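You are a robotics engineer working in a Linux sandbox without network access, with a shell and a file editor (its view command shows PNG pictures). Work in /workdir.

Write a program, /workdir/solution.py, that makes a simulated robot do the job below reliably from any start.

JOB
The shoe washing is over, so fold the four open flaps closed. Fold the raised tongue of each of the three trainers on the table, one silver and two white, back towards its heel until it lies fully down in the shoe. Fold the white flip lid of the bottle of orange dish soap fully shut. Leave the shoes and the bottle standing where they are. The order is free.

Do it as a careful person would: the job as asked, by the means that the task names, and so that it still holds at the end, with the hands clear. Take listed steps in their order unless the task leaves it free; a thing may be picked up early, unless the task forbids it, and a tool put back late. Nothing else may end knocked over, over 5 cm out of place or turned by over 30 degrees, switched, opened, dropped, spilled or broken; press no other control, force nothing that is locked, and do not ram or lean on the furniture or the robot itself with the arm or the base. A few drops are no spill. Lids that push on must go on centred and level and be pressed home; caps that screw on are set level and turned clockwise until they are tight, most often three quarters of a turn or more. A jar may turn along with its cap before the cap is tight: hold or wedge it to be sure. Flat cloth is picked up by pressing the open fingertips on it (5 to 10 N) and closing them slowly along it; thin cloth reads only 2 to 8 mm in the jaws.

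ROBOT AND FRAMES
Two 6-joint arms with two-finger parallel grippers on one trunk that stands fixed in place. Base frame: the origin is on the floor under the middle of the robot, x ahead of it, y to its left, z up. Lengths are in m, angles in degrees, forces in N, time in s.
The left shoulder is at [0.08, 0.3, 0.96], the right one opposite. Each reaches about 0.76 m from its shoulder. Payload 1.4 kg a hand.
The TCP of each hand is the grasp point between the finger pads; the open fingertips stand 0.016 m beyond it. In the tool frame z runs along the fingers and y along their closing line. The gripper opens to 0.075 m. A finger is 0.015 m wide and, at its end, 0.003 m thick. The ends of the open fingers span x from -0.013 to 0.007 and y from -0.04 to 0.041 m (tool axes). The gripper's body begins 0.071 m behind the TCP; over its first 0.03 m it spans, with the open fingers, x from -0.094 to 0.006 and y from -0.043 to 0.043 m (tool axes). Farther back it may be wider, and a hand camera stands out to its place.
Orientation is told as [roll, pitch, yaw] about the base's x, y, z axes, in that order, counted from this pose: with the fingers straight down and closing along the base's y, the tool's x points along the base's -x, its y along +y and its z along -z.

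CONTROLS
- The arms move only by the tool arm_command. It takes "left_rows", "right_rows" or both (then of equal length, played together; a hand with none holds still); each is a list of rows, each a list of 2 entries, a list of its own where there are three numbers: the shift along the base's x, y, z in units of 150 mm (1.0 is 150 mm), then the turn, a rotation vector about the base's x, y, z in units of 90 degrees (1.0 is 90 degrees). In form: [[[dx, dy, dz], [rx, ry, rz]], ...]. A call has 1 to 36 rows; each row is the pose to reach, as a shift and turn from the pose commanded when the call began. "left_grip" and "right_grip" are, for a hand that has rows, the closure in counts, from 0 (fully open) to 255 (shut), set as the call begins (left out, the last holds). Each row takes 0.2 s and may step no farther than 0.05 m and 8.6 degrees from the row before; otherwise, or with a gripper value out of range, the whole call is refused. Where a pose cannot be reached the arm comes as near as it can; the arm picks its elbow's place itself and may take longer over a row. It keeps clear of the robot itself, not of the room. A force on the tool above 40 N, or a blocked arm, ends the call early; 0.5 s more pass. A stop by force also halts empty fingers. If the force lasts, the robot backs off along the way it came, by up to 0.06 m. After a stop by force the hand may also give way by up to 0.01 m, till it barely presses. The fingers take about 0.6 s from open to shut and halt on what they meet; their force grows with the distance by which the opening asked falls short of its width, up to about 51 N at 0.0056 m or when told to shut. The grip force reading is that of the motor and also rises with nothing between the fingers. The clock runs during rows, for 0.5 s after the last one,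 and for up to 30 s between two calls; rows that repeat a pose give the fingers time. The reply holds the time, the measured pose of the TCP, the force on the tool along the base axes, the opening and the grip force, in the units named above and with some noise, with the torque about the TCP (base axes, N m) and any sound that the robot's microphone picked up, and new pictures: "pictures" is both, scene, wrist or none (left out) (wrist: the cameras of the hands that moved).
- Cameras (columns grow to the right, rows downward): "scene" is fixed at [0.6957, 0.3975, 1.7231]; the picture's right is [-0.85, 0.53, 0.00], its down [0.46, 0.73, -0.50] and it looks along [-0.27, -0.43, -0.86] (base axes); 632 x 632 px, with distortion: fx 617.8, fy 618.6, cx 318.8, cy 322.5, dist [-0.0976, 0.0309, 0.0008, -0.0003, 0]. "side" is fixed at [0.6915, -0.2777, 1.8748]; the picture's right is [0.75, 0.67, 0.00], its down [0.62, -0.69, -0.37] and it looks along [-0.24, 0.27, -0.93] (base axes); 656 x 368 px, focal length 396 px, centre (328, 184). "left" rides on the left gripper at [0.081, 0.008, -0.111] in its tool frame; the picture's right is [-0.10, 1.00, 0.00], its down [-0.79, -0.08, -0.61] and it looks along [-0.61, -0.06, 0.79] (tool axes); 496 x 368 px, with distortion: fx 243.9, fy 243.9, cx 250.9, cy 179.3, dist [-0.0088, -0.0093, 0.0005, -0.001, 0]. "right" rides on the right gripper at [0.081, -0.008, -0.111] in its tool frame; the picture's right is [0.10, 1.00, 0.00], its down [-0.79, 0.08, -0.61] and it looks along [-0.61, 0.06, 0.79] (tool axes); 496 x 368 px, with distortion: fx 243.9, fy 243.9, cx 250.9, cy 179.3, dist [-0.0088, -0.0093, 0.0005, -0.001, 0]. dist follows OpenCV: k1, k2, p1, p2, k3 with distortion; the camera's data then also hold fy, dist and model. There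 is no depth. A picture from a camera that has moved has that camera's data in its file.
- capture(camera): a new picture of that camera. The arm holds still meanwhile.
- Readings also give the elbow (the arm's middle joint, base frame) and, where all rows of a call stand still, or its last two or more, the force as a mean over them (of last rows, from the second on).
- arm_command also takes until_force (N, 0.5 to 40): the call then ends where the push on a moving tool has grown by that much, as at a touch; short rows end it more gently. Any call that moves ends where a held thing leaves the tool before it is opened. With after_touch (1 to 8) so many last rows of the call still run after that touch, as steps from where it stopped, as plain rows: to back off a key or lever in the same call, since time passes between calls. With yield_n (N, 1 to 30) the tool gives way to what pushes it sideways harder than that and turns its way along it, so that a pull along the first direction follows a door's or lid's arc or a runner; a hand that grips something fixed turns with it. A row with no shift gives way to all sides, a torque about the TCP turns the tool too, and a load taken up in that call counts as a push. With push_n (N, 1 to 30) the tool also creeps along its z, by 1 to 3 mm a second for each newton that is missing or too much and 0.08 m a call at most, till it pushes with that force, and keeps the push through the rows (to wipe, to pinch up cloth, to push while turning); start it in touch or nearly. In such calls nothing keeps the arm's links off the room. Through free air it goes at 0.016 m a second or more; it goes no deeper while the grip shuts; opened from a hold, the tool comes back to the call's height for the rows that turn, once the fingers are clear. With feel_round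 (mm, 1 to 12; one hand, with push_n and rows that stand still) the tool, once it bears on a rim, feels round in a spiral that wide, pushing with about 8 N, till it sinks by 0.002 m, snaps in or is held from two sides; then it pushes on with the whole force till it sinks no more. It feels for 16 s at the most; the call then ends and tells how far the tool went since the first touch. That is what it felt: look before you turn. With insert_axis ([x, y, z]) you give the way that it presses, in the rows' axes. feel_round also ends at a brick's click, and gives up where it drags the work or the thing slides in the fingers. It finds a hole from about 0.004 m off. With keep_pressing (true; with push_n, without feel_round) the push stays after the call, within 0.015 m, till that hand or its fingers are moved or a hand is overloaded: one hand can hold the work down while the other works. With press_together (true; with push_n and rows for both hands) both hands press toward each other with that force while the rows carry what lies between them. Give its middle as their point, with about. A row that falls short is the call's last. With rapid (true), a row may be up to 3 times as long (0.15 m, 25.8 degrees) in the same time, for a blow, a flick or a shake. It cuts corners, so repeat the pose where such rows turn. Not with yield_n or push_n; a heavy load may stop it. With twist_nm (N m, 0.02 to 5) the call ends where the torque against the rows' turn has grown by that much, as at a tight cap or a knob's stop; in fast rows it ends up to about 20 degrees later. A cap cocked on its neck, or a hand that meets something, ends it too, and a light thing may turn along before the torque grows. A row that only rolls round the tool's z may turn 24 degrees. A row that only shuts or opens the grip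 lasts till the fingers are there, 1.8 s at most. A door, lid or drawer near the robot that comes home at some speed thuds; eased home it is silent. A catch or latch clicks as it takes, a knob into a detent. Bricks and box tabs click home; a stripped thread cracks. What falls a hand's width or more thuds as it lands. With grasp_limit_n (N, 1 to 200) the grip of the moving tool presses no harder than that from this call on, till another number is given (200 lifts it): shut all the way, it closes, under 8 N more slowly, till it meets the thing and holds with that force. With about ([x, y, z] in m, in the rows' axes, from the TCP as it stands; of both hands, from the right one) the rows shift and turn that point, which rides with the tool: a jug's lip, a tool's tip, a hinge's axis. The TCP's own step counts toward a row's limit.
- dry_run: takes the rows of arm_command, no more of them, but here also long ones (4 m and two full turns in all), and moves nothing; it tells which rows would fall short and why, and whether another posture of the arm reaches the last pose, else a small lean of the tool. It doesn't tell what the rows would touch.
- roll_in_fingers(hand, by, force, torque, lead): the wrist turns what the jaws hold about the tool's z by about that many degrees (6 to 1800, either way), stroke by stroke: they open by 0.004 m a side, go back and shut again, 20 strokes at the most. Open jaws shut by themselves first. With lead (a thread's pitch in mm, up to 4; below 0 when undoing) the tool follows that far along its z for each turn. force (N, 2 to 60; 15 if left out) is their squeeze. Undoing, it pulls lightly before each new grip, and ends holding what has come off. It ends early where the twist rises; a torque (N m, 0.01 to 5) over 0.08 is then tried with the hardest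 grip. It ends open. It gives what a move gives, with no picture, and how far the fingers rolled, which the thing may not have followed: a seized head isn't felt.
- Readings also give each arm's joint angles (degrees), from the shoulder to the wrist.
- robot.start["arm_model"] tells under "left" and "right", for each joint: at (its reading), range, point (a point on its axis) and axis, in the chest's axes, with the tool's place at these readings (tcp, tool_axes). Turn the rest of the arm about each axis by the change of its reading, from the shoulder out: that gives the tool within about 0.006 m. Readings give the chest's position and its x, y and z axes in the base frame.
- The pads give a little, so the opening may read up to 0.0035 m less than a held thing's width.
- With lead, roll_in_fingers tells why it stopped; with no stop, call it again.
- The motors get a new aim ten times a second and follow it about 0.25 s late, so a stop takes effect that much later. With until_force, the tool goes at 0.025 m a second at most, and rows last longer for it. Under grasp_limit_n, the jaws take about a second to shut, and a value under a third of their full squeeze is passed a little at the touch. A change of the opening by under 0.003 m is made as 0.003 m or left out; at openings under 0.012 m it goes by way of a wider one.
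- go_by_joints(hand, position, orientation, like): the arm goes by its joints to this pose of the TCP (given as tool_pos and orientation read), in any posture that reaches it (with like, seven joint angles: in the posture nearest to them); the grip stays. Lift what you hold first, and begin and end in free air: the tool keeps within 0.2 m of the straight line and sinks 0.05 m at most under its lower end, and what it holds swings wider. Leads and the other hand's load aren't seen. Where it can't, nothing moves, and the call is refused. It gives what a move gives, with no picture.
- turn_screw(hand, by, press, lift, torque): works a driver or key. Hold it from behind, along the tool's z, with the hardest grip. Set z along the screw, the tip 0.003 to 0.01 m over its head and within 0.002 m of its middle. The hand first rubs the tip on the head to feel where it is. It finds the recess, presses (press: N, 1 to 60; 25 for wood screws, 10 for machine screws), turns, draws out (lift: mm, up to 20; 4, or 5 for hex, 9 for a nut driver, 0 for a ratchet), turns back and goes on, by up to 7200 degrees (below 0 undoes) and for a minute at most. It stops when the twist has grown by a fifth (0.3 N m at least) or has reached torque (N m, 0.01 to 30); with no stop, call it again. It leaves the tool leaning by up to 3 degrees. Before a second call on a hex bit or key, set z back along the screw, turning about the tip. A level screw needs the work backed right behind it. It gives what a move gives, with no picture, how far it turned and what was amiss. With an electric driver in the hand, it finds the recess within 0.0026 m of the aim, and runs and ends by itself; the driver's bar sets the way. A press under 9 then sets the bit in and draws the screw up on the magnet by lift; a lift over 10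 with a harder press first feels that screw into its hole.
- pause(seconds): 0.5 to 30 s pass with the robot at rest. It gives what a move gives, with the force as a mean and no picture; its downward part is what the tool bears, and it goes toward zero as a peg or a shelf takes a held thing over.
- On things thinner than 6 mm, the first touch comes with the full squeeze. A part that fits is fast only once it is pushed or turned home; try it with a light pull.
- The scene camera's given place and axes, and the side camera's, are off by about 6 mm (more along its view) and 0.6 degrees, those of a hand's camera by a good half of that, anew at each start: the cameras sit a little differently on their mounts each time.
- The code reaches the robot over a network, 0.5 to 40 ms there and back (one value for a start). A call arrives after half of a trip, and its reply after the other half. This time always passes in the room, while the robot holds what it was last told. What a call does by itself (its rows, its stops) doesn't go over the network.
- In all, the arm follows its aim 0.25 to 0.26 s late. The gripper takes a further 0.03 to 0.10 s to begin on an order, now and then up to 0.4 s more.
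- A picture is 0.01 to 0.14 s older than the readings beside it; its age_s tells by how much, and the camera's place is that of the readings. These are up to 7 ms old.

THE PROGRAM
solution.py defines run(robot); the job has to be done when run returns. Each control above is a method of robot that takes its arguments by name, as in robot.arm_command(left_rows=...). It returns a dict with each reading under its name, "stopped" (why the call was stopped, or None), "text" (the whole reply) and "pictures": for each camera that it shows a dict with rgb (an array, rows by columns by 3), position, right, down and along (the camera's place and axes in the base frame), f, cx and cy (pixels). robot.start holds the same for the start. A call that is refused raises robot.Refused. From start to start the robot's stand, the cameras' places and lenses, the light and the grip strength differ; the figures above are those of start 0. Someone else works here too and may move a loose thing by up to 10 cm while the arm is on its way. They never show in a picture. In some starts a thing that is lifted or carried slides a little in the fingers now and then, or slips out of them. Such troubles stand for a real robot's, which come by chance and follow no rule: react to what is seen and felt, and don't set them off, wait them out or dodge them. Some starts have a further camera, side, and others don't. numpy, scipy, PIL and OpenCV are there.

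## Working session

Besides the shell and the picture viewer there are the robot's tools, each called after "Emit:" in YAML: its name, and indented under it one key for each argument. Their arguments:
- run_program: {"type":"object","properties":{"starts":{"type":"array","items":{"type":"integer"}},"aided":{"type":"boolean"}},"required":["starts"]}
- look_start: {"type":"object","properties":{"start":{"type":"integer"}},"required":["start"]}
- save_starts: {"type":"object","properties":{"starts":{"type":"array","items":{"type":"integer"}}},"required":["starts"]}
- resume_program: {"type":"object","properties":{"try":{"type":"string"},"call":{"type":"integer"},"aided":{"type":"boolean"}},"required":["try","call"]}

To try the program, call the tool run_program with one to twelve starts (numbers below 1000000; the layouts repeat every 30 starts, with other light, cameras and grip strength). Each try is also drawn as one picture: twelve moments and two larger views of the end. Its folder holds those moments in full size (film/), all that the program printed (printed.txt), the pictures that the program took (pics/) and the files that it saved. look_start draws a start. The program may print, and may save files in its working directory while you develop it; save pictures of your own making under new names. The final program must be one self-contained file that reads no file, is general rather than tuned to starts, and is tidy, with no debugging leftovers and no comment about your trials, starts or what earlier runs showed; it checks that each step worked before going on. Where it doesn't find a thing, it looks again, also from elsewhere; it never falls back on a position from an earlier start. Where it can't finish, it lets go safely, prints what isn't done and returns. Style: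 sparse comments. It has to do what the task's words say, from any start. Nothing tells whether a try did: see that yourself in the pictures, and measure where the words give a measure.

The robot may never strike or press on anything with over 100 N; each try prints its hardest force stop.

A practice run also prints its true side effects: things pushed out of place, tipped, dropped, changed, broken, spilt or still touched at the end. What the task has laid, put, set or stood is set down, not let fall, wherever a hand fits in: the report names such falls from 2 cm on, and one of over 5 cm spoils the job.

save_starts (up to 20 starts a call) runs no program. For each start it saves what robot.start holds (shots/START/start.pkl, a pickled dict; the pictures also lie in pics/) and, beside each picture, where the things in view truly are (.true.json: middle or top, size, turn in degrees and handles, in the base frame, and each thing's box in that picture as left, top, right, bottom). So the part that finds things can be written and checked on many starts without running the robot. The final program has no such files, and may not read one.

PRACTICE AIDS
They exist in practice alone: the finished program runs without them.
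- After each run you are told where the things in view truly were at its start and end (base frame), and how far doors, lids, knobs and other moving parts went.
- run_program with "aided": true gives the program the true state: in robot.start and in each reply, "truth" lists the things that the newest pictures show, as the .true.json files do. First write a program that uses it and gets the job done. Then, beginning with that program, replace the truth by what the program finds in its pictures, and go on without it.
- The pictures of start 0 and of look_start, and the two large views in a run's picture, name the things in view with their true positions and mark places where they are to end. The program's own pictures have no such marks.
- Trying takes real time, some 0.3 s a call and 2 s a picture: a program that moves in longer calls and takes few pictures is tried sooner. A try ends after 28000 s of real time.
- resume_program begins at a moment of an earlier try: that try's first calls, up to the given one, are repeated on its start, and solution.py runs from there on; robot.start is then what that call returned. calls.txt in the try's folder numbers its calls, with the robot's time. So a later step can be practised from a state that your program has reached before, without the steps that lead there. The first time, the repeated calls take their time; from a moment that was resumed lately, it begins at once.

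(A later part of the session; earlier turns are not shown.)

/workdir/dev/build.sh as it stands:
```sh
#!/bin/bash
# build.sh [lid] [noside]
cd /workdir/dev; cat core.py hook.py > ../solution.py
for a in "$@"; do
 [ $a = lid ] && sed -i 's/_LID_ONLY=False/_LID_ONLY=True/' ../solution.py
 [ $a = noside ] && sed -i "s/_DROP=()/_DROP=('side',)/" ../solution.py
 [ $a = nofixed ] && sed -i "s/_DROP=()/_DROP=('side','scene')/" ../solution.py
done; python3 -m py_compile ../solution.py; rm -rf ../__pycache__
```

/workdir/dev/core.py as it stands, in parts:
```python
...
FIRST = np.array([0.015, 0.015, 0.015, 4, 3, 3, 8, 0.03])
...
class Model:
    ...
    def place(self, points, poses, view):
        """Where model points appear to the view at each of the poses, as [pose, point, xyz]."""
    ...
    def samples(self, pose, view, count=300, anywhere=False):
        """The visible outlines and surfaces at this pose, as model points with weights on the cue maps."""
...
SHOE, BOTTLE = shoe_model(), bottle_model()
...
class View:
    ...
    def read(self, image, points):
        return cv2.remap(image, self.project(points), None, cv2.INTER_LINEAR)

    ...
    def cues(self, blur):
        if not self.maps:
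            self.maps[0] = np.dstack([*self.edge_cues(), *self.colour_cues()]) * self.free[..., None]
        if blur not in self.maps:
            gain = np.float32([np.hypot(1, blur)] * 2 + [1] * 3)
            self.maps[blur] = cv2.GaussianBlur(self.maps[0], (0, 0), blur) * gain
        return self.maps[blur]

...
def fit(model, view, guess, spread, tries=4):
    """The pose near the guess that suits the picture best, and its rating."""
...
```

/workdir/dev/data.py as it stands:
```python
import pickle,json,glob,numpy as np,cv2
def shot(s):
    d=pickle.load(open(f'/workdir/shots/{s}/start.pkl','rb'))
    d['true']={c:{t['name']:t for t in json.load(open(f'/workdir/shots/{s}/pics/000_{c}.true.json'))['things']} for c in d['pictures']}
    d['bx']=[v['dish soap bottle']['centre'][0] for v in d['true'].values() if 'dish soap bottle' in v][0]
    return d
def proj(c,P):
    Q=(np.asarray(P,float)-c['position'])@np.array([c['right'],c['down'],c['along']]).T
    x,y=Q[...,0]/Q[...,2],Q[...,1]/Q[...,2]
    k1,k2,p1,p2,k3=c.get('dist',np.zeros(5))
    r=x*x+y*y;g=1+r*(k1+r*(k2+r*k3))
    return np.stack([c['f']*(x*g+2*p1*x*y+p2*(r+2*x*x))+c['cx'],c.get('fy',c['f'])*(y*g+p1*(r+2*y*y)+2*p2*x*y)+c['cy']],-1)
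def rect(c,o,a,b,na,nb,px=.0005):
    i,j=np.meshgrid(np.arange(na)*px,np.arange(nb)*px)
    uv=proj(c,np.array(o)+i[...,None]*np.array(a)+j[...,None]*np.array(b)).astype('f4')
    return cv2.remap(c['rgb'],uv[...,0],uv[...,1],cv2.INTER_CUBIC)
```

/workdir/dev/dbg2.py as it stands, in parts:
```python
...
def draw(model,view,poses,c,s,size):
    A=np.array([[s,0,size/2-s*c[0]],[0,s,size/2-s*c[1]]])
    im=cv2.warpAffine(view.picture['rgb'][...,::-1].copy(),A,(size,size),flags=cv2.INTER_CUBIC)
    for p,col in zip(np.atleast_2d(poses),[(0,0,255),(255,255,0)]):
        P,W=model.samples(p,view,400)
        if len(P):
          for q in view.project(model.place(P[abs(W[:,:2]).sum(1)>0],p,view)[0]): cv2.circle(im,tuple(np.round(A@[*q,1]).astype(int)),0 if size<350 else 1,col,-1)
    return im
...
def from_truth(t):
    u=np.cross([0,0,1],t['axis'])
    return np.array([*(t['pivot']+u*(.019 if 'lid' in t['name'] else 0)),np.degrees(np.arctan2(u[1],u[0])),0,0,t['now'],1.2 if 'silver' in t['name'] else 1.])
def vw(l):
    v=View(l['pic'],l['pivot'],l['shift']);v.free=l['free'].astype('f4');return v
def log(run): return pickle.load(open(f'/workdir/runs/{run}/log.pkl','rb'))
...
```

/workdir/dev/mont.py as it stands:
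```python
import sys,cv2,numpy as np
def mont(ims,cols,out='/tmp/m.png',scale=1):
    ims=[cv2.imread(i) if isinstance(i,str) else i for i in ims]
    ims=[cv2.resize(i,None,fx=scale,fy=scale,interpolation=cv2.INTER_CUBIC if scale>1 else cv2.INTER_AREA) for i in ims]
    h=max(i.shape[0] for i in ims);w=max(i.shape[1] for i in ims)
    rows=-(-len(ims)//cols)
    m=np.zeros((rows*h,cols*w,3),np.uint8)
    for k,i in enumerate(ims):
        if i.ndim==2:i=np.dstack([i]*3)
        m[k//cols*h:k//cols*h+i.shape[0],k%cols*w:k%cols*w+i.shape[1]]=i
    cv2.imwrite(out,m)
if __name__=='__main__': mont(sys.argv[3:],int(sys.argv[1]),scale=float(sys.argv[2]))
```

Emit:
run_program:
  starts: [18,16,7,2]
  aided: true

```text
start 18: the program ran to its end; ended at 125 s after 91 calls; force stops 0; side effects: none; picture: runs/023_start18/film.png
truly, at the start (base frame, m): silver trainer tongue middle [0.522, -0.3, 0.831], turned to 100.1 degrees (shut 0.0, open 150.0); white left trainer tongue middle [0.554, -0.1, 0.832], turned to 70.0 degrees (shut 0.0, open 150.0); white right trainer tongue middle [0.554, 0.1, 0.832], turned to 70.0 degrees (shut 0.0, open 150.0); dish soap flip lid middle [0.6, 0.302, 0.987], turned to 88.0 degrees (shut 0.0, open 150.0); dish soap bottle middle [0.6, 0.28, 0.843], turned 90.0 degrees; white right trainer middle [0.622, 0.099, 0.774], turned -180.0 degrees; green brush pot middle [0.75, 0.418, 0.763], turned 90.0 degrees; silver trainer middle [0.622, -0.301, 0.775], turned -180.0 degrees; red brush pot middle [0.732, 0.518, 0.763], turned 90.0 degrees
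truly, at the end (base frame, m): silver trainer tongue middle [0.522, -0.3, 0.831], turned to 100.1 degrees (shut 0.0, open 150.0); white left trainer tongue middle [0.554, -0.1, 0.832], turned to 70.0 degrees (shut 0.0, open 150.0); white right trainer tongue middle [0.554, 0.1, 0.832], turned to 70.0 degrees (shut 0.0, open 150.0); dish soap flip lid middle [0.6, 0.28, 0.973], turned to -0.0 degrees (shut 0.0, open 150.0); dish soap bottle middle [0.6, 0.28, 0.843], turned 90.0 degrees
truly, parts that move: silver trainer tongue turns from 0 (shut) to 150 (open) degrees: 100.1 at the start, 100.1 to 100.1 on the way, 100.1 at the end; white left trainer tongue turns from 0 (shut) to 150 (open) degrees: 70 at the start, 70 to 70 on the way, 70 at the end; white right trainer tongue turns from 0 (shut) to 150 (open) degrees: 70 at the start, 70 to 70 on the way, 70 at the end; dish soap flip lid turns from 0 (shut) to 150 (open) degrees: 88 at the start, -0 to 88 on the way, -0 at the end
Not done: None
t125 cpu31 [] ['33']

start 16: the program ran to its end; ended at 114 s after 82 calls; force stops 0; side effects: none; picture: runs/023_start16/film.png
truly, at the start (base frame, m): silver trainer tongue middle [0.422, -0.3, 0.831], turned to 100.1 degrees (shut 0.0, open 150.0); white left trainer tongue middle [0.454, -0.1, 0.832], turned to 70.0 degrees (shut 0.0, open 150.0); white right trainer tongue middle [0.454, 0.1, 0.832], turned to 70.0 degrees (shut 0.0, open 150.0); dish soap flip lid middle [0.5, 0.302, 0.987], turned to 88.0 degrees (shut 0.0, open 150.0); silver trainer middle [0.522, -0.301, 0.775], turned -180.0 degrees; dish soap bottle middle [0.5, 0.28, 0.843], turned 90.0 degrees; white left trainer middle [0.522, -0.099, 0.774],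 turned 180.0 degrees; white right trainer middle [0.522, 0.099, 0.774], turned -180.0 degrees; green brush pot middle [0.65, 0.418, 0.763], turned 90.0 degrees; red brush pot middle [0.632, 0.518, 0.763], turned 90.0 degrees
truly, at the end (base frame, m): silver trainer tongue middle [0.422, -0.3, 0.831], turned to 100.1 degrees (shut 0.0, open 150.0); white left trainer tongue middle [0.454, -0.1, 0.832], turned to 70.0 degrees (shut 0.0, open 150.0); white right trainer tongue middle [0.454, 0.1, 0.832], turned to 70.0 degrees (shut 0.0, open 150.0); dish soap flip lid middle [0.5, 0.28, 0.973], turned to -0.0 degrees (shut 0.0, open 150.0); dish soap bottle middle [0.5, 0.28, 0.843], turned 90.0 degrees; silver trainer middle [0.522, -0.301, 0.775], turned -180.0 degrees; red brush pot middle [0.632, 0.518, 0.763], turned 90.0 degrees
truly, parts that move: silver trainer tongue turns from 0 (shut) to 150 (open) degrees: 100.1 at the start, 100.1 to 100.1 on the way, 100.1 at the end; white left trainer tongue turns from 0 (shut) to 150 (open) degrees: 70 at the start, 70 to 70 on the way, 70 at the end; white right trainer tongue turns from 0 (shut) to 150 (open) degrees: 70 at the start, 70 to 70 on the way, 70 at the end; dish soap flip lid turns from 0 (shut) to 150 (open) degrees: 88 at the start, -0 to 88 on the way, -0 at the end
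Not done: None
t114 cpu30 [] ['29']

start 7: the program ran to its end; ended at 102 s after 73 calls; force stops 0; side effects: none; picture: runs/023_start7/film.png
truly, at the start (base frame, m): silver trainer tongue middle [0.422, -0.3, 0.831], turned to 100.1 degrees (shut 0.0, open 150.0); white left trainer tongue middle [0.454, -0.1, 0.832], turned to 70.0 degrees (shut 0.0, open 150.0); white right trainer tongue middle [0.454, 0.1, 0.832], turned to 70.0 degrees (shut 0.0, open 150.0); dish soap flip lid middle [0.5, 0.302, 0.987], turned to 88.0 degrees (shut 0.0, open 150.0); silver trainer middle [0.522, -0.301, 0.775], turned -180.0 degrees; dish soap bottle middle [0.5, 0.28, 0.843], turned 90.0 degrees; white left trainer middle [0.522, -0.099, 0.774], turned 180.0 degrees; white right trainer middle [0.522, 0.099, 0.774], turned -180.0 degrees; green brush pot middle [0.65, 0.418, 0.763], turned 90.0 degrees; red brush pot middle [0.632, 0.518, 0.763], turned 90.0 degrees
truly, at the end (base frame, m): silver trainer tongue middle [0.422, -0.3, 0.831], turned to 100.1 degrees (shut 0.0, open 150.0); white left trainer tongue middle [0.454, -0.1, 0.832], turned to 70.0 degrees (shut 0.0, open 150.0); white right trainer tongue middle [0.454, 0.1, 0.832], turned to 70.0 degrees (shut 0.0, open 150.0); dish soap flip lid middle [0.5, 0.28, 0.973], turned to -0.0 degrees (shut 0.0, open 150.0); dish soap bottle middle [0.5, 0.28, 0.843], turned 90.0 degrees; silver trainer middle [0.522, -0.301, 0.775], turned -180.0 degrees; red brush pot middle [0.632, 0.518, 0.763], turned 90.0 degrees
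truly, parts that move: silver trainer tongue turns from 0 (shut) to 150 (open) degrees: 100.1 at the start, 100.1 to 100.1 on the way, 100.1 at the end; white left trainer tongue turns from 0 (shut) to 150 (open) degrees: 70 at the start, 70 to 70 on the way, 70 at the end; white right trainer tongue turns from 0 (shut) to 150 (open) degrees: 70 at the start, 70 to 70 on the way, 70 at the end; dish soap flip lid turns from 0 (shut) to 150 (open) degrees: 88 at the start, -0 to 88 on the way, -0 at the end
Not done: None
t102 cpu30 [] ['25']

start 2: the program ran to its end; ended at 113 s after 79 calls; force stops 0; side effects: none; picture: runs/023_start2/film.png
truly, at the start (base frame, m): silver trainer tongue middle [0.472, -0.3, 0.831], turned to 100.1 degrees (shut 0.0, open 150.0); white left trainer tongue middle [0.504, -0.1, 0.832], turned to 70.0 degrees (shut 0.0, open 150.0); white right trainer tongue middle [0.504, 0.1, 0.832], turned to 70.0 degrees (shut 0.0, open 150.0); dish soap flip lid middle [0.55, 0.302, 0.987], turned to 88.0 degrees (shut 0.0, open 150.0); dish soap bottle middle [0.55, 0.28, 0.843], turned 90.0 degrees; white right trainer middle [0.572, 0.099, 0.774], turned -180.0 degrees; green brush pot middle [0.7, 0.418, 0.763], turned 90.0 degrees; silver trainer middle [0.572, -0.301, 0.775], turned -180.0 degrees; red brush pot middle [0.682, 0.518, 0.763], turned 90.0 degrees
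truly, at the end (base frame, m): silver trainer tongue middle [0.472, -0.3, 0.831], turned to 100.1 degrees (shut 0.0, open 150.0); white left trainer tongue middle [0.504, -0.1, 0.832], turned to 70.0 degrees (shut 0.0, open 150.0); white right trainer tongue middle [0.504, 0.1, 0.832], turned to 70.0 degrees (shut 0.0, open 150.0); dish soap flip lid middle [0.55, 0.28, 0.973], turned to -0.0 degrees (shut 0.0, open 150.0); dish soap bottle middle [0.55, 0.28, 0.843], turned 90.0 degrees; silver trainer middle [0.572, -0.301, 0.775], turned -180.0 degrees
truly, parts that move: silver trainer tongue turns from 0 (shut) to 150 (open) degrees: 100.1 at the start, 100.1 to 100.1 on the way, 100.1 at the end; white left trainer tongue turns from 0 (shut) to 150 (open) degrees: 70 at the start, 70 to 70 on the way, 70 at the end; white right trainer tongue turns from 0 (shut) to 150 (open) degrees: 70 at the start, 70 to 70 on the way, 70 at the end; dish soap flip lid turns from 0 (shut) to 150 (open) degrees: 88 at the start, -0 to 88 on the way, -0 at the end
Not done: None
t113 cpu30 [] ['29']
```

```bash
cd /workdir/dev; awk 'length>120{print FILENAME": "FNR": "length}' core.py; python3 -m pyflakes core.py 2>&1 | head; grep -n "truth\|open(\|pickle\|print" core.py; cp core.py ../solution.py; cp core.py core_v2.py
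```

```text
python3.13: No module named pyflakes
691:    print("Not done: " + "; ".join(left_over) if left_over else "All four flaps are shut.")
```

Emit:
run_program:
  starts: [40,41,42,43,44,45]

```text
start 40: the program ran to its end; ended at 250 s after 128 calls; force stops 0; side effects: none; picture: runs/024_start40/film.png
truly, at the start (base frame, m): silver trainer tongue middle [0.422, -0.3, 0.831], turned to 100.1 degrees (shut 0.0, open 150.0); white left trainer tongue middle [0.454, -0.1, 0.832], turned to 70.0 degrees (shut 0.0, open 150.0); white right trainer tongue middle [0.454, 0.1, 0.832], turned to 70.0 degrees (shut 0.0, open 150.0); dish soap flip lid middle [0.5, 0.302, 0.987], turned to 88.0 degrees (shut 0.0, open 150.0); silver trainer middle [0.522, -0.301, 0.775], turned -180.0 degrees; dish soap bottle middle [0.5, 0.28, 0.843], turned 90.0 degrees; white left trainer middle [0.522, -0.099, 0.774], turned 180.0 degrees; white right trainer middle [0.522, 0.099, 0.774], turned -180.0 degrees; green brush pot middle [0.65, 0.418, 0.763], turned 90.0 degrees; red brush pot middle [0.632, 0.518, 0.763], turned 90.0 degrees
truly, at the end (base frame, m): silver trainer tongue middle [0.522, -0.3, 0.81], turned to -0.0 degrees (shut 0.0, open 150.0); white left trainer tongue middle [0.513, -0.1, 0.805], turned to -0.0 degrees (shut 0.0, open 150.0); white right trainer tongue middle [0.516, 0.099, 0.805], turned to -0.0 degrees (shut 0.0, open 150.0); dish soap flip lid middle [0.5, 0.28, 0.973], turned to -0.0 degrees (shut 0.0, open 150.0); dish soap bottle middle [0.5, 0.28, 0.843], turned 90.0 degrees; silver trainer middle [0.522, -0.301, 0.775], turned 180.0 degrees; red brush pot middle [0.632, 0.518, 0.763], turned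 90.0 degrees
truly, parts that move: silver trainer tongue turns from 0 (shut) to 150 (open) degrees: 100.1 at the start, -0 to 100.1 on the way, -0 at the end; white left trainer tongue turns from 0 (shut) to 150 (open) degrees: 70 at the start, -0 to 70 on the way, -0 at the end; white right trainer tongue turns from 0 (shut) to 150 (open) degrees: 70 at the start, -0 to 70 on the way, -0 at the end; dish soap flip lid turns from 0 (shut) to 150 (open) degrees: 88 at the start, -0 to 88 on the way, -0 at the end
All four flaps are shut.

start 41: the program ran to its end; ended at 311 s after 152 calls; force stops 1, the hardest at 40 N; side effects: none; picture: runs/024_start41/film.png
truly, at the start (base frame, m): silver trainer tongue middle [0.472, -0.3, 0.831], turned to 100.1 degrees (shut 0.0, open 150.0); white left trainer tongue middle [0.504, -0.1, 0.832], turned to 70.0 degrees (shut 0.0, open 150.0); white right trainer tongue middle [0.504, 0.1, 0.832], turned to 70.0 degrees (shut 0.0, open 150.0); dish soap flip lid middle [0.55, 0.302, 0.987], turned to 88.0 degrees (shut 0.0, open 150.0); dish soap bottle middle [0.55, 0.28, 0.843], turned 90.0 degrees; white right trainer middle [0.572, 0.099, 0.774], turned -180.0 degrees; green brush pot middle [0.7, 0.418, 0.763], turned 90.0 degrees; silver trainer middle [0.572, -0.301, 0.775], turned -180.0 degrees; red brush pot middle [0.682, 0.518, 0.763], turned 90.0 degrees
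truly, at the end (base frame, m): silver trainer tongue middle [0.572, -0.3, 0.81], turned to -0.0 degrees (shut 0.0, open 150.0); white left trainer tongue middle [0.562, -0.1, 0.805], turned to -0.0 degrees (shut 0.0, open 150.0); white right trainer tongue middle [0.504, 0.1, 0.832], turned to 70.0 degrees (shut 0.0, open 150.0); dish soap flip lid middle [0.55, 0.28, 0.973], turned to -0.0 degrees (shut 0.0, open 150.0); dish soap bottle middle [0.55, 0.28, 0.843], turned 90.0 degrees; silver trainer middle [0.572, -0.301, 0.775], turned 180.0 degrees
truly, parts that move: silver trainer tongue turns from 0 (shut) to 150 (open) degrees: 100.1 at the start, 0 to 100.1 on the way, -0 at the end; white left trainer tongue turns from 0 (shut) to 150 (open) degrees: 70 at the start, -0 to 70 on the way, -0 at the end; white right trainer tongue turns from 0 (shut) to 150 (open) degrees: 70 at the start, 70 to 70 on the way, 70 at the end; dish soap flip lid turns from 0 (shut) to 150 (open) degrees: 88 at the start, -0 to 88 on the way, -0 at the end
Not done: the trainer's tongue at y = 0.10: the hand's camera didn't show it where expected

start 42: the program ran to its end; ended at 259 s after 132 calls; force stops 0; side effects: none; picture: runs/024_start42/film.png
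truly, at the start (base frame, m): silver trainer tongue middle [0.522, -0.3, 0.831], turned to 100.1 degrees (shut 0.0, open 150.0); white left trainer tongue middle [0.554, -0.1, 0.832], turned to 70.0 degrees (shut 0.0, open 150.0); white right trainer tongue middle [0.554, 0.1, 0.832], turned to 70.0 degrees (shut 0.0, open 150.0); dish soap flip lid middle [0.6, 0.302, 0.987], turned to 88.0 degrees (shut 0.0, open 150.0); dish soap bottle middle [0.6, 0.28, 0.843], turned 90.0 degrees; white right trainer middle [0.622, 0.099, 0.774], turned -180.0 degrees; green brush pot middle [0.75, 0.418, 0.763], turned 90.0 degrees; silver trainer middle [0.622, -0.301, 0.775], turned -180.0 degrees; red brush pot middle [0.732, 0.518, 0.763], turned 90.0 degrees
truly, at the end (base frame, m): silver trainer tongue middle [0.623, -0.301, 0.81], turned to -0.0 degrees (shut 0.0, open 150.0); white left trainer tongue middle [0.612, -0.1, 0.805], turned to -0.0 degrees (shut 0.0, open 150.0); white right trainer tongue middle [0.613, 0.1, 0.805], turned to -0.0 degrees (shut 0.0, open 150.0); dish soap flip lid middle [0.6, 0.28, 0.973], turned to -0.0 degrees (shut 0.0, open 150.0); dish soap bottle middle [0.6, 0.28, 0.843], turned 90.0 degrees
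truly, parts that move: silver trainer tongue turns from 0 (shut) to 150 (open) degrees: 100.1 at the start, -0 to 100.1 on the way, -0 at the end; white left trainer tongue turns from 0 (shut) to 150 (open) degrees: 70 at the start, -0 to 70 on the way, -0 at the end; white right trainer tongue turns from 0 (shut) to 150 (open) degrees: 70 at the start, -0 to 70 on the way, -0 at the end; dish soap flip lid turns from 0 (shut) to 150 (open) degrees: 88 at the start, -0 to 88 on the way, -0 at the end
All four flaps are shut.

start 43: the program ran to its end; ended at 258 s after 136 calls; force stops 0; side effects: none; picture: runs/024_start43/film.png
truly, at the start (base frame, m): silver trainer tongue middle [0.422, -0.3, 0.831], turned to 100.1 degrees (shut 0.0, open 150.0); white left trainer tongue middle [0.454, -0.1, 0.832], turned to 70.0 degrees (shut 0.0, open 150.0); white right trainer tongue middle [0.454, 0.1, 0.832], turned to 70.0 degrees (shut 0.0, open 150.0); dish soap flip lid middle [0.5, 0.302, 0.987], turned to 88.0 degrees (shut 0.0, open 150.0); silver trainer middle [0.522, -0.301, 0.775], turned -180.0 degrees; dish soap bottle middle [0.5, 0.28, 0.843], turned 90.0 degrees; white left trainer middle [0.522, -0.099, 0.774], turned 180.0 degrees; white right trainer middle [0.522, 0.099, 0.774], turned -180.0 degrees; green brush pot middle [0.65, 0.418, 0.763], turned 90.0 degrees; red brush pot middle [0.632, 0.518, 0.763], turned 90.0 degrees
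truly, at the end (base frame, m): silver trainer tongue middle [0.522, -0.3, 0.81], turned to -0.0 degrees (shut 0.0, open 150.0); white left trainer tongue middle [0.512, -0.1, 0.805], turned to -0.0 degrees (shut 0.0, open 150.0); white right trainer tongue middle [0.515, 0.099, 0.805], turned to -0.0 degrees (shut 0.0, open 150.0); dish soap flip lid middle [0.5, 0.28, 0.973], turned to -0.0 degrees (shut 0.0, open 150.0); dish soap bottle middle [0.5, 0.28, 0.843], turned 90.0 degrees; silver trainer middle [0.522, -0.301, 0.775], turned -180.0 degrees; red brush pot middle [0.632, 0.518, 0.763], turned 90.0 degrees; green brush pot middle [0.65, 0.418, 0.763], turned 90.0 degrees
truly, parts that move: silver trainer tongue turns from 0 (shut) to 150 (open) degrees: 100.1 at the start, -0 to 100.1 on the way, -0 at the end; white left trainer tongue turns from 0 (shut) to 150 (open) degrees: 70 at the start, -0 to 70 on the way, -0 at the end; white right trainer tongue turns from 0 (shut) to 150 (open) degrees: 70 at the start, -0 to 70 on the way, -0 at the end; dish soap flip lid turns from 0 (shut) to 150 (open) degrees: 88 at the start, -0 to 88 on the way, -0 at the end
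All four flaps are shut.

start 44: the program ran to its end; ended at 256 s after 136 calls; force stops 1, the hardest at 40 N; side effects: none; picture: runs/024_start44/film.png
truly, at the start (base frame, m): silver trainer tongue middle [0.472, -0.3, 0.831], turned to 100.1 degrees (shut 0.0, open 150.0); white left trainer tongue middle [0.504, -0.1, 0.832], turned to 70.0 degrees (shut 0.0, open 150.0); white right trainer tongue middle [0.504, 0.1, 0.832], turned to 70.0 degrees (shut 0.0, open 150.0); dish soap flip lid middle [0.55, 0.302, 0.987], turned to 88.0 degrees (shut 0.0, open 150.0); dish soap bottle middle [0.55, 0.28, 0.843], turned 90.0 degrees; white right trainer middle [0.572, 0.099, 0.774], turned -180.0 degrees; green brush pot middle [0.7, 0.418, 0.763], turned 90.0 degrees; silver trainer middle [0.572, -0.301, 0.775], turned -180.0 degrees; red brush pot middle [0.682, 0.518, 0.763], turned 90.0 degrees
truly, at the end (base frame, m): silver trainer tongue middle [0.573, -0.301, 0.81], turned to -0.0 degrees (shut 0.0, open 150.0); white left trainer tongue middle [0.563, -0.1, 0.805], turned to -0.0 degrees (shut 0.0, open 150.0); white right trainer tongue middle [0.566, 0.1, 0.805], turned to -0.0 degrees (shut 0.0, open 150.0); dish soap flip lid middle [0.55, 0.28, 0.973], turned to -0.0 degrees (shut 0.0, open 150.0); dish soap bottle middle [0.55, 0.28, 0.843], turned 90.0 degrees
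truly, parts that move: silver trainer tongue turns from 0 (shut) to 150 (open) degrees: 100.1 at the start, -0 to 100.1 on the way, -0 at the end; white left trainer tongue turns from 0 (shut) to 150 (open) degrees: 70 at the start, -0 to 70 on the way, -0 at the end; white right trainer tongue turns from 0 (shut) to 150 (open) degrees: 70 at the start, -0 to 70 on the way, -0 at the end; dish soap flip lid turns from 0 (shut) to 150 (open) degrees: 88 at the start, -0 to 88 on the way, -0 at the end
All four flaps are shut.

start 45: the program ran to its end; ended at 247 s after 122 calls; force stops 0; side effects: none; picture: runs/024_start45/film.png
truly, at the start (base frame, m): silver trainer tongue middle [0.522, -0.3, 0.831], turned to 100.1 degrees (shut 0.0, open 150.0); white left trainer tongue middle [0.554, -0.1, 0.832], turned to 70.0 degrees (shut 0.0, open 150.0); white right trainer tongue middle [0.554, 0.1, 0.832], turned to 70.0 degrees (shut 0.0, open 150.0); dish soap flip lid middle [0.6, 0.302, 0.987], turned to 88.0 degrees (shut 0.0, open 150.0); dish soap bottle middle [0.6, 0.28, 0.843], turned 90.0 degrees; white right trainer middle [0.622, 0.099, 0.774], turned -180.0 degrees; green brush pot middle [0.75, 0.418, 0.763], turned 90.0 degrees; silver trainer middle [0.622, -0.301, 0.775], turned -180.0 degrees; red brush pot middle [0.732, 0.518, 0.763], turned 90.0 degrees
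truly, at the end (base frame, m): silver trainer tongue middle [0.625, -0.301, 0.81], turned to -0.0 degrees (shut 0.0, open 150.0); white left trainer tongue middle [0.612, -0.1, 0.805], turned to -0.0 degrees (shut 0.0, open 150.0); white right trainer tongue middle [0.615, 0.099, 0.805], turned to -0.0 degrees (shut 0.0, open 150.0); dish soap flip lid middle [0.6, 0.28, 0.973], turned to -0.0 degrees (shut 0.0, open 150.0); dish soap bottle middle [0.6, 0.28, 0.843], turned 90.0 degrees
truly, parts that move: silver trainer tongue turns from 0 (shut) to 150 (open) degrees: 100.1 at the start, -0 to 100.1 on the way, -0 at the end; white left trainer tongue turns from 0 (shut) to 150 (open) degrees: 70 at the start, -0 to 70 on the way, -0 at the end; white right trainer tongue turns from 0 (shut) to 150 (open) degrees: 70 at the start, -0 to 70 on the way, -0 at the end; dish soap flip lid turns from 0 (shut) to 150 (open) degrees: 88 at the start, -0 to 88 on the way, -0 at the end
All four flaps are shut.
```

View /workdir/runs/024_start41/film.png

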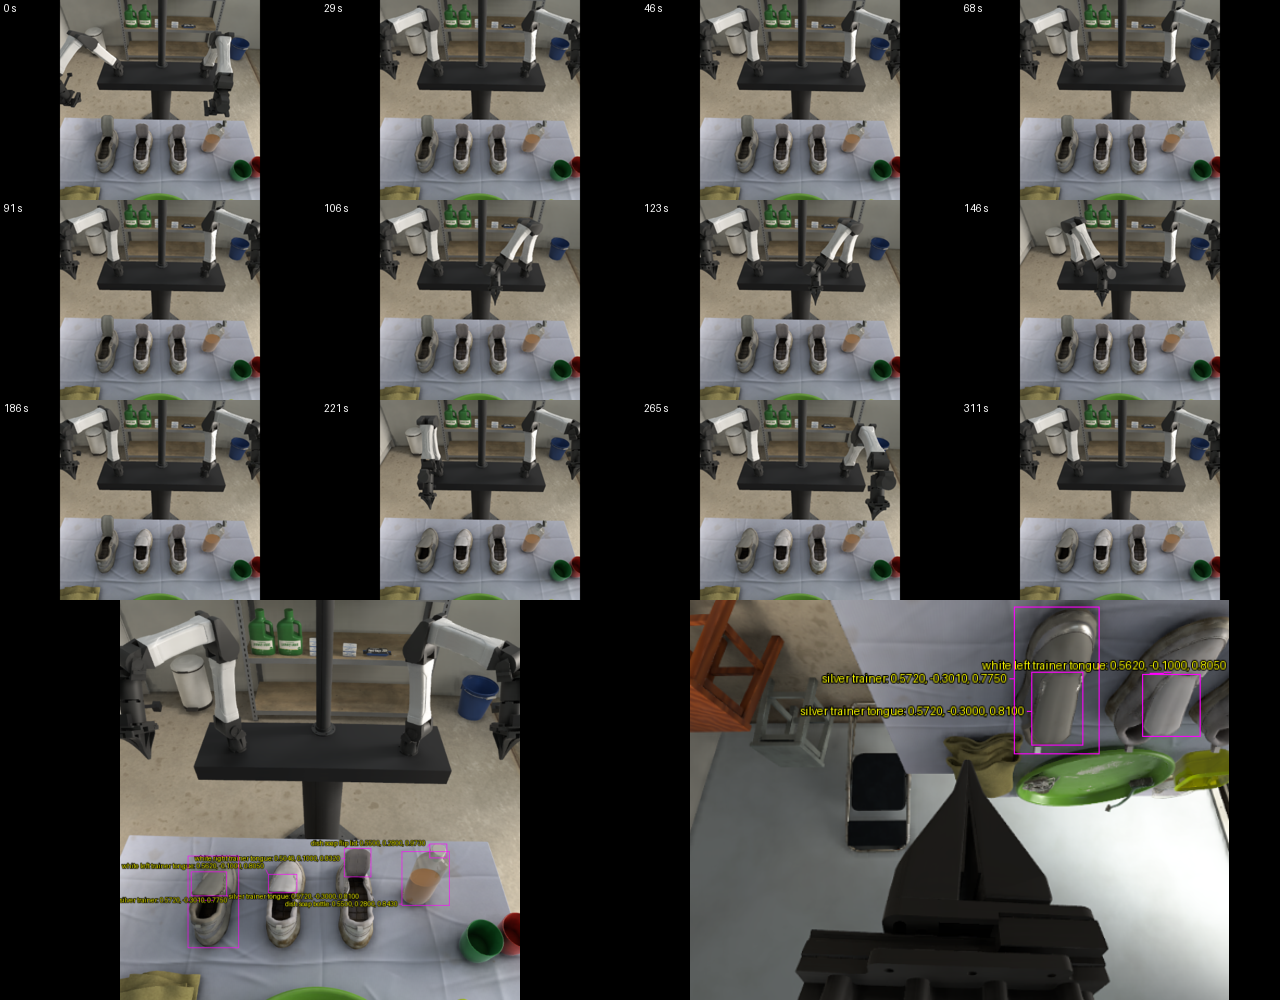

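```bash
cd /workdir/runs/024_start41; ls; ls pics | grep png | tr '\n' ' '; cat /workdir/dev/dbg2.py
```

```text
calls.txt
film
film.png
pics
printed.txt
solution.py
000_left.png 000_right.png 000_scene.png 000_side.png 006_scene.png 007_side.png 008_scene.png 009_side.png 013_scene.png 014_side.png 015_left.png 020_scene.png 021_side.png 025_scene.png 026_side.png 027_left.png 032_scene.png 033_side.png 037_scene.png 038_side.png 039_left.png 044_scene.png 045_side.png 049_scene.png 050_side.png 051_left.png 056_scene.png 057_side.png 061_scene.png 062_side.png 063_left.png 067_scene.png 068_side.png 072_scene.png 073_side.png 074_right.png 088_right.png 089_scene.png 090_side.png 094_scene.png 095_side.png 098_scene.png 099_side.png 100_right.png 113_right.png 114_scene.png 115_side.png 118_scene.png 119_side.png 120_scene.png 121_side.png 124_scene.png 125_side.png 126_left.png 128_left.png 131_left.png 147_left.png 174_left.png import sys,pickle,json,time
sys.path.insert(0,'/workdir/dev')
from core import *
from data import shot,proj
from mont import mont
cv2.setNumThreads(1)
def draw(model,view,poses,c,s,size):
    A=np.array([[s,0,size/2-s*c[0]],[0,s,size/2-s*c[1]]])
    im=cv2.warpAffine(view.picture['rgb'][...,::-1].copy(),A,(size,size),flags=cv2.INTER_CUBIC)
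    for p,col in zip(np.atleast_2d(poses),[(0,0,255),(255,255,0)]):
        P,W=model.samples(p,view,400)
        if len(P):
          for q in view.project(model.place(P[abs(W[:,:2]).sum(1)>0],p,view)[0]): cv2.circle(im,tuple(np.round(A@[*q,1]).astype(int)),0 if size<350 else 1,col,-1)
    return im
def overlay(model,view,poses,size=300,pad=1.0):
    poses=np.atleast_2d(poses)
    uv=view.project(model.place(model.points,poses[0],view)[0]);uv=np.clip(uv,0,view.free.shape[::-1]);c=(uv.min(0)+uv.max(0))/2;s=size/(max((uv.max(0)-uv.min(0)).max(),30)*pad)
    return draw(model,view,poses,c,s,size)
def true_shoes(bx): return [np.array([bx-.036,y,TABLE+.057,0,0,0,a,s]) for y,a,s in zip((.1,-.1,-.3),(70,70,100),(1,1,1.2))]
def true_bottle(bx,a=88): return np.array([bx,.28,.968,-90,0,0,a,1])
def from_truth(t):
    u=np.cross([0,0,1],t['axis'])
    return np.array([*(t['pivot']+u*(.019 if 'lid' in t['name'] else 0)),np.degrees(np.arctan2(u[1],u[0])),0,0,t['now'],1.2 if 'silver' in t['name'] else 1.])
def vw(l):
    v=View(l['pic'],l['pivot'],l['shift']);v.free=l['free'].astype('f4');return v
def log(run): return pickle.load(open(f'/workdir/runs/{run}/log.pkl','rb'))
def capshot(v,pose,size=300,s=None):
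    c=v.project(BOTTLE.place(np.array([[0,0,.25,0]]),pose,v)[0])[0];return draw(BOTTLE,v,pose,c,s or size/v.pixels(.1,pose),size)
```

```bash
cd /workdir/dev; ./build.sh
```

```text
(no output)
```

Emit:
run_program:
  starts: [41]
  aided: true

```text
start 41: the program ran to its end; ended at 334 s after 151 calls; force stops 0; side effects: none; picture: runs/025_start41/film.png
truly, at the start (base frame, m): silver trainer tongue middle [0.472, -0.3, 0.831], turned to 100.1 degrees (shut 0.0, open 150.0); white left trainer tongue middle [0.504, -0.1, 0.832], turned to 70.0 degrees (shut 0.0, open 150.0); white right trainer tongue middle [0.504, 0.1, 0.832], turned to 70.0 degrees (shut 0.0, open 150.0); dish soap flip lid middle [0.55, 0.302, 0.987], turned to 88.0 degrees (shut 0.0, open 150.0); dish soap bottle middle [0.55, 0.28, 0.843], turned 90.0 degrees; white right trainer middle [0.572, 0.099, 0.774], turned -180.0 degrees; green brush pot middle [0.7, 0.418, 0.763], turned 90.0 degrees; silver trainer middle [0.572, -0.301, 0.775], turned -180.0 degrees; red brush pot middle [0.682, 0.518, 0.763], turned 90.0 degrees
truly, at the end (base frame, m): silver trainer tongue middle [0.572, -0.3, 0.81], turned to -0.0 degrees (shut 0.0, open 150.0); white left trainer tongue middle [0.562, -0.1, 0.805], turned to -0.0 degrees (shut 0.0, open 150.0); white right trainer tongue middle [0.504, 0.1, 0.832], turned to 70.0 degrees (shut 0.0, open 150.0); dish soap flip lid middle [0.55, 0.28, 0.973], turned to -0.0 degrees (shut 0.0, open 150.0); dish soap bottle middle [0.55, 0.28, 0.843], turned 90.0 degrees; silver trainer middle [0.572, -0.301, 0.775], turned 180.0 degrees
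truly, parts that move: silver trainer tongue turns from 0 (shut) to 150 (open) degrees: 100.1 at the start, -0 to 100.1 on the way, -0 at the end; white left trainer tongue turns from 0 (shut) to 150 (open) degrees: 70 at the start, -0 to 70 on the way, -0 at the end; white right trainer tongue turns from 0 (shut) to 150 (open) degrees: 70 at the start, 70 to 70 on the way, 70 at the end; dish soap flip lid turns from 0 (shut) to 150 (open) degrees: 88 at the start, -0 to 88 on the way, -0 at the end
Not done: the trainer's tongue at y = 0.10: the hand's camera didn't show it where expected
t334 cpu174 ["SETBACK fold_tongue the hand's camera didn't show it where expected", "SETBACK fold_tongue the hand's camera didn't show it where expected", "SETBACK fold_tongue the hand's camera didn't show it where expected", "SETBACK fold_tongue the hand's camera didn't show it where expected", "SETBACK fold_tongue the hand's camera didn't show it where expected"] ['20']
```

```bash
cd /workdir; cp dev/core.py solution.py; cut -c1-260 runs/025_start41/log.txt | head -50
```

```text
mount [-3.4, 1.3, 3.8]
mount [-5.1, -1.6, 6.5]
spot 0 [523 100 776 2.5 0.0 0.0 70.8 1.00] 1.20 [506 96 776 -0.3 0.0 0.0 70.5 1.00] 1.17 [504 -104 777 -0.9 0.0 0.0 70.1 1.01] 1.14 [524 -95 776 -1.0 0.0 0.0 66.0 1.20] 1.13 [528 -299 777 0.8 0.0 0.0 101.1 1.20] 1.11 [504 -307 779 0.3 0.0 0.0 101.3 1.20] 1.05
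spot 1 [523 100 776 2.5 0.0 0.0 70.6 1.00] 1.20 [506 96 777 -0.3 0.0 0.0 70.6 1.00] 1.16
spot 2 [523 100 776 2.3 0.0 0.0 70.8 1.00] 1.19 [506 96 777 -0.2 0.0 0.0 70.4 1.00] 1.15
posture left [ 0.77 -0.   -0.64]
sight 3 l [522 112 760 2.3 -3.0 5.7 73.7 1.00] d [-1 11 -17 -0.2 -3.0 5.7 3.0 0.00] v0.19 true 70.0 t36 
SETBACK fold_tongue the hand's camera didn't show it where expected
spot 4 [523 100 776 2.4 0.0 0.0 70.7 1.00] 1.20 [506 96 777 -0.2 0.0 0.0 70.5 1.00] 1.16
spot 5 [523 100 776 2.5 0.0 0.0 70.8 1.00] 1.20 [506 96 777 -0.3 0.0 0.0 70.4 1.00] 1.16
posture left [ 0.77  0.   -0.64]
sight 6 l [521 112 762 3.1 -3.6 6.2 74.1 1.00] d [-2 12 -14 0.7 -3.6 6.2 3.4 -0.00] v0.18 true 70.0 t59 
SETBACK fold_tongue the hand's camera didn't show it where expected
spot 7 [523 100 776 2.4 0.0 0.0 70.8 1.00] 1.20 [506 96 777 -0.3 0.0 0.0 70.5 1.00] 1.17
spot 8 [523 100 776 2.3 0.0 0.0 70.9 1.00] 1.20 [506 96 776 -0.4 0.0 0.0 70.6 1.00] 1.16
posture left [ 0.77  0.   -0.64]
sight 9 l [524 111 757 1.8 -2.6 4.9 73.2 1.01] d [1 11 -19 -0.6 -2.6 4.9 2.4 0.01] v0.19 true 70.0 t84 
SETBACK fold_tongue the hand's camera didn't show it where expected
spot 10 [523 100 776 2.5 0.0 0.0 70.7 1.00] 1.21 [506 96 777 -0.2 0.0 0.0 70.4 1.00] 1.17
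spot 11 [523 100 776 2.4 0.0 0.0 70.7 1.00] 1.20 [506 96 776 -0.3 0.0 0.0 70.5 1.00] 1.15
posture left [ 0.77  0.   -0.64]
sight 12 l [523 112 756 2.2 -2.8 4.8 72.4 1.01] d [0 12 -20 -0.3 -2.8 4.8 1.7 0.01] v0.17 true 70.0 t108 
SETBACK fold_tongue the hand's camera didn't show it where expected
spot 13 [523 100 776 2.4 0.0 0.0 70.9 1.00] 1.20 [506 96 777 -0.2 0.0 0.0 70.6 1.00] 1.17
spot 14 [523 100 776 2.4 0.0 0.0 70.8 1.00] 1.20 [506 96 776 -0.4 0.0 0.0 70.6 1.00] 1.16
posture left [ 0.77  0.   -0.64]
sight 15 l [524 111 756 1.4 -2.4 4.6 73.0 1.01] d [2 11 -21 -1.0 -2.4 4.6 2.0 0.01] v0.17 true 70.0 t132 
SETBACK fold_tongue the hand's camera didn't show it where expected
spot 16 [504 -104 776 -0.8 0.0 0.0 70.3 1.01] 1.14 [524 -95 777 -0.9 0.0 0.0 65.9 1.20] 1.13
spot 17 [504 -104 776 -1.0 0.0 0.0 70.2 1.01] 1.14 [524 -96 777 -0.9 0.0 0.0 69.4 1.00] 1.14
posture right [ 0.77  0.   -0.64]
sight 18 r [510 -83 793 0.9 2.1 0.9 74.8 1.00] d [6 20 17 1.7 2.1 0.9 4.4 -0.01] v0.70 true 70.0 t157 
  lower: nose-point [1.1, 0.3, -1.9] lag [3.5, 2.1, 20.3] z/lag 22/4 16/3 13/5 9/6 6/8 0/8 -1/11 -2/16 -2/20
  press 8 lean 51.5 50.0 50.7 crept [-2.1, -0.5, -1.1] False
sight 19 r [508 -81 795 1.1 2.1 0.8 5.0 1.00] d [-2 3 1 0.3 -0.0 -0.1 5.0 0.00] v0.72 true -0.0 t186 
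spot 20 [504 -101 777 -2.2 0.0 0.0 2.3 1.00] 1.03 [523 -94 777 -1.4 0.0 0.0 11.3 1.20] 0.93
spot 21 [528 -299 778 0.8 0.0 0.0 101.1 1.20] 1.10 [504 -307 779 0.3 0.0 0.0 101.3 1.20] 1.05
spot 22 [528 -299 777 0.7 0.0 0.0 101.0 1.20] 1.11 [504 -307 779 0.4 0.0 0.0 101.2 1.20] 1.07
posture right [ 0.77  0.   -0.64]
sight 23 r [516 -294 790 2.3 -2.5 -3.3 99.3 1.21] d [-12 5 12 1.5 -2.5 -3.3 -1.8 0.00] v0.75 true 100.1 t210 
  REPLY None thud []
  lower: nose-point [3.6, 0.6, 0.5] lag [7.2, 0.3, 16.2] z/lag 21/2 16/2 11/2 5/1 3/3 2/8 1/12 1/16
  press 8 lean 51.7 50.0 50.4 crept [-3.1, -0.8, -2.7] False
sight 24 r [515 -296 791 3.0 -2.3 -3.6 5.2 1.21] d [-1 -2 2 0.7 0.2 -0.3 5.2 0.00] v0.77 true -0.0 t236 
spot 25 [505 -306 778 -0.1 0.0 0.0 1.4 1.20] 0.90 [529 -299 778 0.5 0.0 0.0 2.4 1.20] 0.87
spot 26 [544 277 968 -88.1 0.0 0.0 89.3 1.00] 0.91 [555 286 967 93.4 0.0 0.0 54.2 1.00] 0.80
spot 27 [544 277 968 97.5 0.0 0.0 -12.2 0.99] 0.94 [556 285 967 93.6 0.0 0.0 49.9 1.00] 0.81
spot 28 [544 277 968 97.5 0.0 0.0 -12.2 0.99] 0.94 [557 283 967 92.3 0.0 0.0 10.8 1.00] 0.78
posture left [ 0.59  0.   -0.81]
sight 29 l [545 279 961 275.7 -5.4 2.4 89.0 1.00] d [1 2 -7 178.2 -5.4 2.4 9.0 0.00] v0.83 true 88.0 t270 gap 0.02
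```

```bash
cd /workdir/dev; cmp core.py ../solution.py; cat > t10.py <<'E'
from dbg2 import *
L=log('025_start41')
l=L[3];v=vw(l);T=from_truth(l['truth']);print(T,l['guess'])
ims=[]
def full(p):
    return draw(SHOE,v,p,np.array([248,184]),1.2,596)
ims.append(full(np.array([l['guess'],l['pose']])))
best=None
for k in range(3):
    sp=FIRST*np.array([1,1,1,1,1,1,1,1])*[1,1.5,2][k]
    p,val=fit(SHOE,v,T,sp,12);print(k,np.round(p,3),val)
    p2,val2=fit(SHOE,v,l['guess'],sp,12);print(k,np.round(p2,3),val2)
    if best is None or val>best[1]:best=p,val
ims.append(full(best[0]))
cv2.imwrite('/tmp/a.png',np.hstack(ims))
E
OMP_NUM_THREADS=1 python3 t10.py
```

```text
[ 0.514  0.1    0.778  0.     0.     0.    70.     1.   ] [ 0.5227279   0.10022428  0.77627363  2.47900432  0.          0.
 70.62498138  1.00070821]
0 [ 0.525  0.111  0.755  0.765 -2.168  4.177 73.011  1.008] 0.1959660931645252
0 [ 0.522  0.112  0.762  3.024 -3.391  6.127 72.848  0.996] 0.21320880907117967
1 [ 0.522  0.112  0.762  2.143 -3.259  6.507 73.549  0.999] 0.20386694040668596
1 [ 0.521  0.112  0.763  3.268 -3.607  6.68  72.87   0.993] 0.21391017325668454
2 [ 5.6100e-01  4.4000e-02  7.9200e-01 -8.3080e+00 -8.4470e+00 -3.6470e+00
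  7.1373e+01  1.0010e+00] 0.3098497161399062
2 [ 5.6300e-01  4.3000e-02  7.8900e-01 -7.9610e+00 -7.9800e+00 -4.2910e+00
  7.1704e+01  1.0010e+00] 0.3090658704779633
```

View /tmp/a.png

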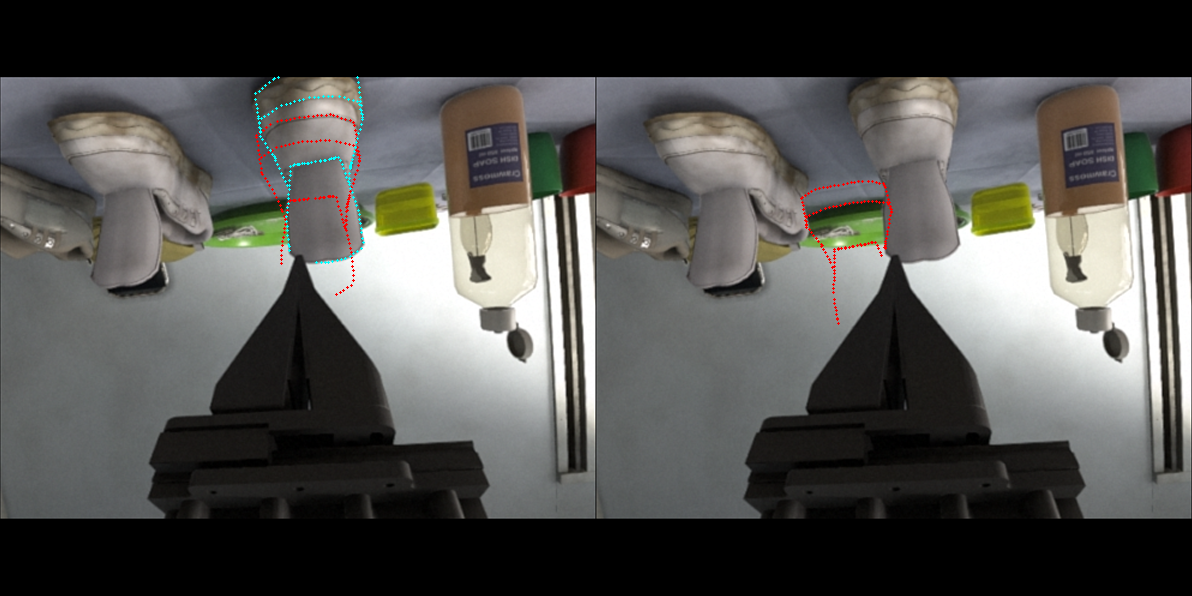

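```bash
cd /workdir/dev; cat > t11.py <<'E'
from dbg2 import *
import glob,os
def parts(model,v,pose):
    P,W=model.samples(pose,v)
    c=v.read(v.cues(0.7),model.place(P,pose,v))[0]*W
    s=c.sum(0);return np.r_[s[:2].sum(),s[2:]]
rows=[]
for f in sorted(glob.glob('/workdir/runs/0*/log.pkl')):
    run=f.split('/')[-2]
    try: L=log(run)
    except Exception as e: continue
    for i,l in enumerate(L):
        if isinstance(l,dict) and l.get('kind')=='sight' and 'free' in l and len(l['pose'])==8:
            v=vw(l);m=SHOE if l['model']=='S' else BOTTLE
            rows.append((run,i,l['model'],l['fitter'],l['spread'][0],l['value'],parts(m,v,l['pose']),l['pose'][4:7]))
pickle.dump(rows,open('/tmp/rows.pkl','wb'))
for m in 'SB':
  for first in (1,0):
    R=[r for r in rows if r[2]==m and (r[4]>.01)==first]
    A=np.array([np.r_[r[6].sum(),r[6]] for r in R]);print(m,first,len(R));print(np.round(np.percentile(A,[0,5,50,100],axis=0),2))
    for r in sorted(R,key=lambda r:r[6].sum())[:7]: print('  ',r[0],r[1],round(r[5],2),np.round(r[6],2),np.round(r[7],1))
E
OMP_NUM_THREADS=1 python3 t11.py
```

```text
S 1 34
[[ 0.17  0.25 -0.12 -0.16 -0.  ]
 [ 0.18  0.29 -0.06 -0.14  0.  ]
 [ 0.6   0.32 -0.01  0.28  0.  ]
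 [ 0.8   0.4  -0.    0.47  0.  ]]
   025_start41 15 0.17 [ 0.31 -0.   -0.14  0.  ] [-2.4  4.6 73. ]
   025_start41 12 0.17 [ 0.3  -0.   -0.13  0.  ] [-2.8  4.8 72.4]
   025_start41 6 0.18 [ 0.34 -0.   -0.16  0.  ] [-3.6  6.2 74.1]
   025_start41 9 0.19 [ 0.31 -0.   -0.12  0.  ] [-2.6  4.9 73.2]
   025_start41 3 0.19 [ 0.33 -0.   -0.14  0.  ] [-3.   5.7 73.7]
   011_start1 16 0.33 [ 0.32 -0.    0.02  0.  ] [ 3.1  3.6 71.3]
   016_start19 23 0.43 [ 0.25 -0.04  0.22  0.  ] [-2.9 -1.4 71. ]
S 0 28
[[ 0.38  0.26 -0.07  0.09  0.  ]
 [ 0.53  0.27 -0.06  0.25  0.  ]
 [ 0.67  0.3  -0.    0.39  0.  ]
 [ 0.8   0.34 -0.    0.48  0.  ]]
   011_start1 17 0.38 [ 0.29 -0.    0.09  0.  ] [3.9 3.6 4.3]
   016_start19 28 0.53 [ 0.31 -0.05  0.27  0.  ] [ 5.  -1.4 15.7]
   013_start28 12 0.54 [ 0.29 -0.06  0.3   0.  ] [-1.5  3.2  4.2]
   013_start28 4 0.54 [ 0.29 -0.05  0.3   0.  ] [-3.1  0.3  4.6]
   011_start1 21 0.54 [ 0.32 -0.02  0.24  0.  ] [1.1 1.4 4.2]
   013_start3 4 0.55 [ 0.29 -0.02  0.27  0.  ] [4.4 2.3 4. ]
   013_start23 4 0.58 [ 0.3  -0.01  0.29  0.  ] [-3.   0.4  3.8]
B 1 51
[[ 0.39  0.38 -0.01  0.    0.01]
 [ 0.6   0.44 -0.    0.    0.13]
 [ 0.78  0.46  0.    0.01  0.3 ]
 [ 0.85  0.51  0.    0.09  0.37]]
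   016_start18 38 0.39 [0.38 0.   0.   0.01] [-1.   2.2  5.1]
   016_start18 32 0.53 [0.43 0.   0.   0.09] [-1.   2.3  6.9]
   016_start18 25 0.56 [0.46 0.   0.   0.1 ] [-0.9  2.2 88. ]
   015_start9 3 0.64 [0.47 0.   0.   0.16] [ 2.2  0.9 86.6]
   019_start18 24 0.69 [0.45 0.   0.   0.24] [-1.   1.5  6. ]
   019_start18 14 0.71 [0.44 0.   0.   0.27] [-1.   1.6  8.7]
   017_start18 3 0.73 [0.45 0.   0.   0.28] [-0.9  1.7 84.9]
B 0 169
[[ 0.28  0.28  0.    0.   -0.01]
 [ 0.31  0.31  0.    0.   -0.  ]
 [ 0.44  0.41  0.    0.    0.04]
 [ 0.82  0.5   0.    0.    0.36]]
   011_start1 29 0.28 [0.28 0.   0.   0.  ] [1.6 4.4 4.5]
   015_start9 7 0.28 [0.28 0.   0.   0.  ] [2.4 1.1 2.2]
   014_start5 7 0.3 [ 0.3  0.   0.  -0. ] [-0.4  0.3  3.3]
   016_start17 29 0.3 [0.3 0.  0.  0. ] [0.8 0.3 2.6]
   016_start19 45 0.31 [0.31 0.   0.   0.  ] [-2.1 -1.   2.8]
   019_start18 21 0.31 [0.31 0.   0.   0.  ] [-1.3  1.8  4.9]
   017_start16 19 0.31 [0.31 0.   0.   0.  ] [-0.3 -0.1  2.5]
```

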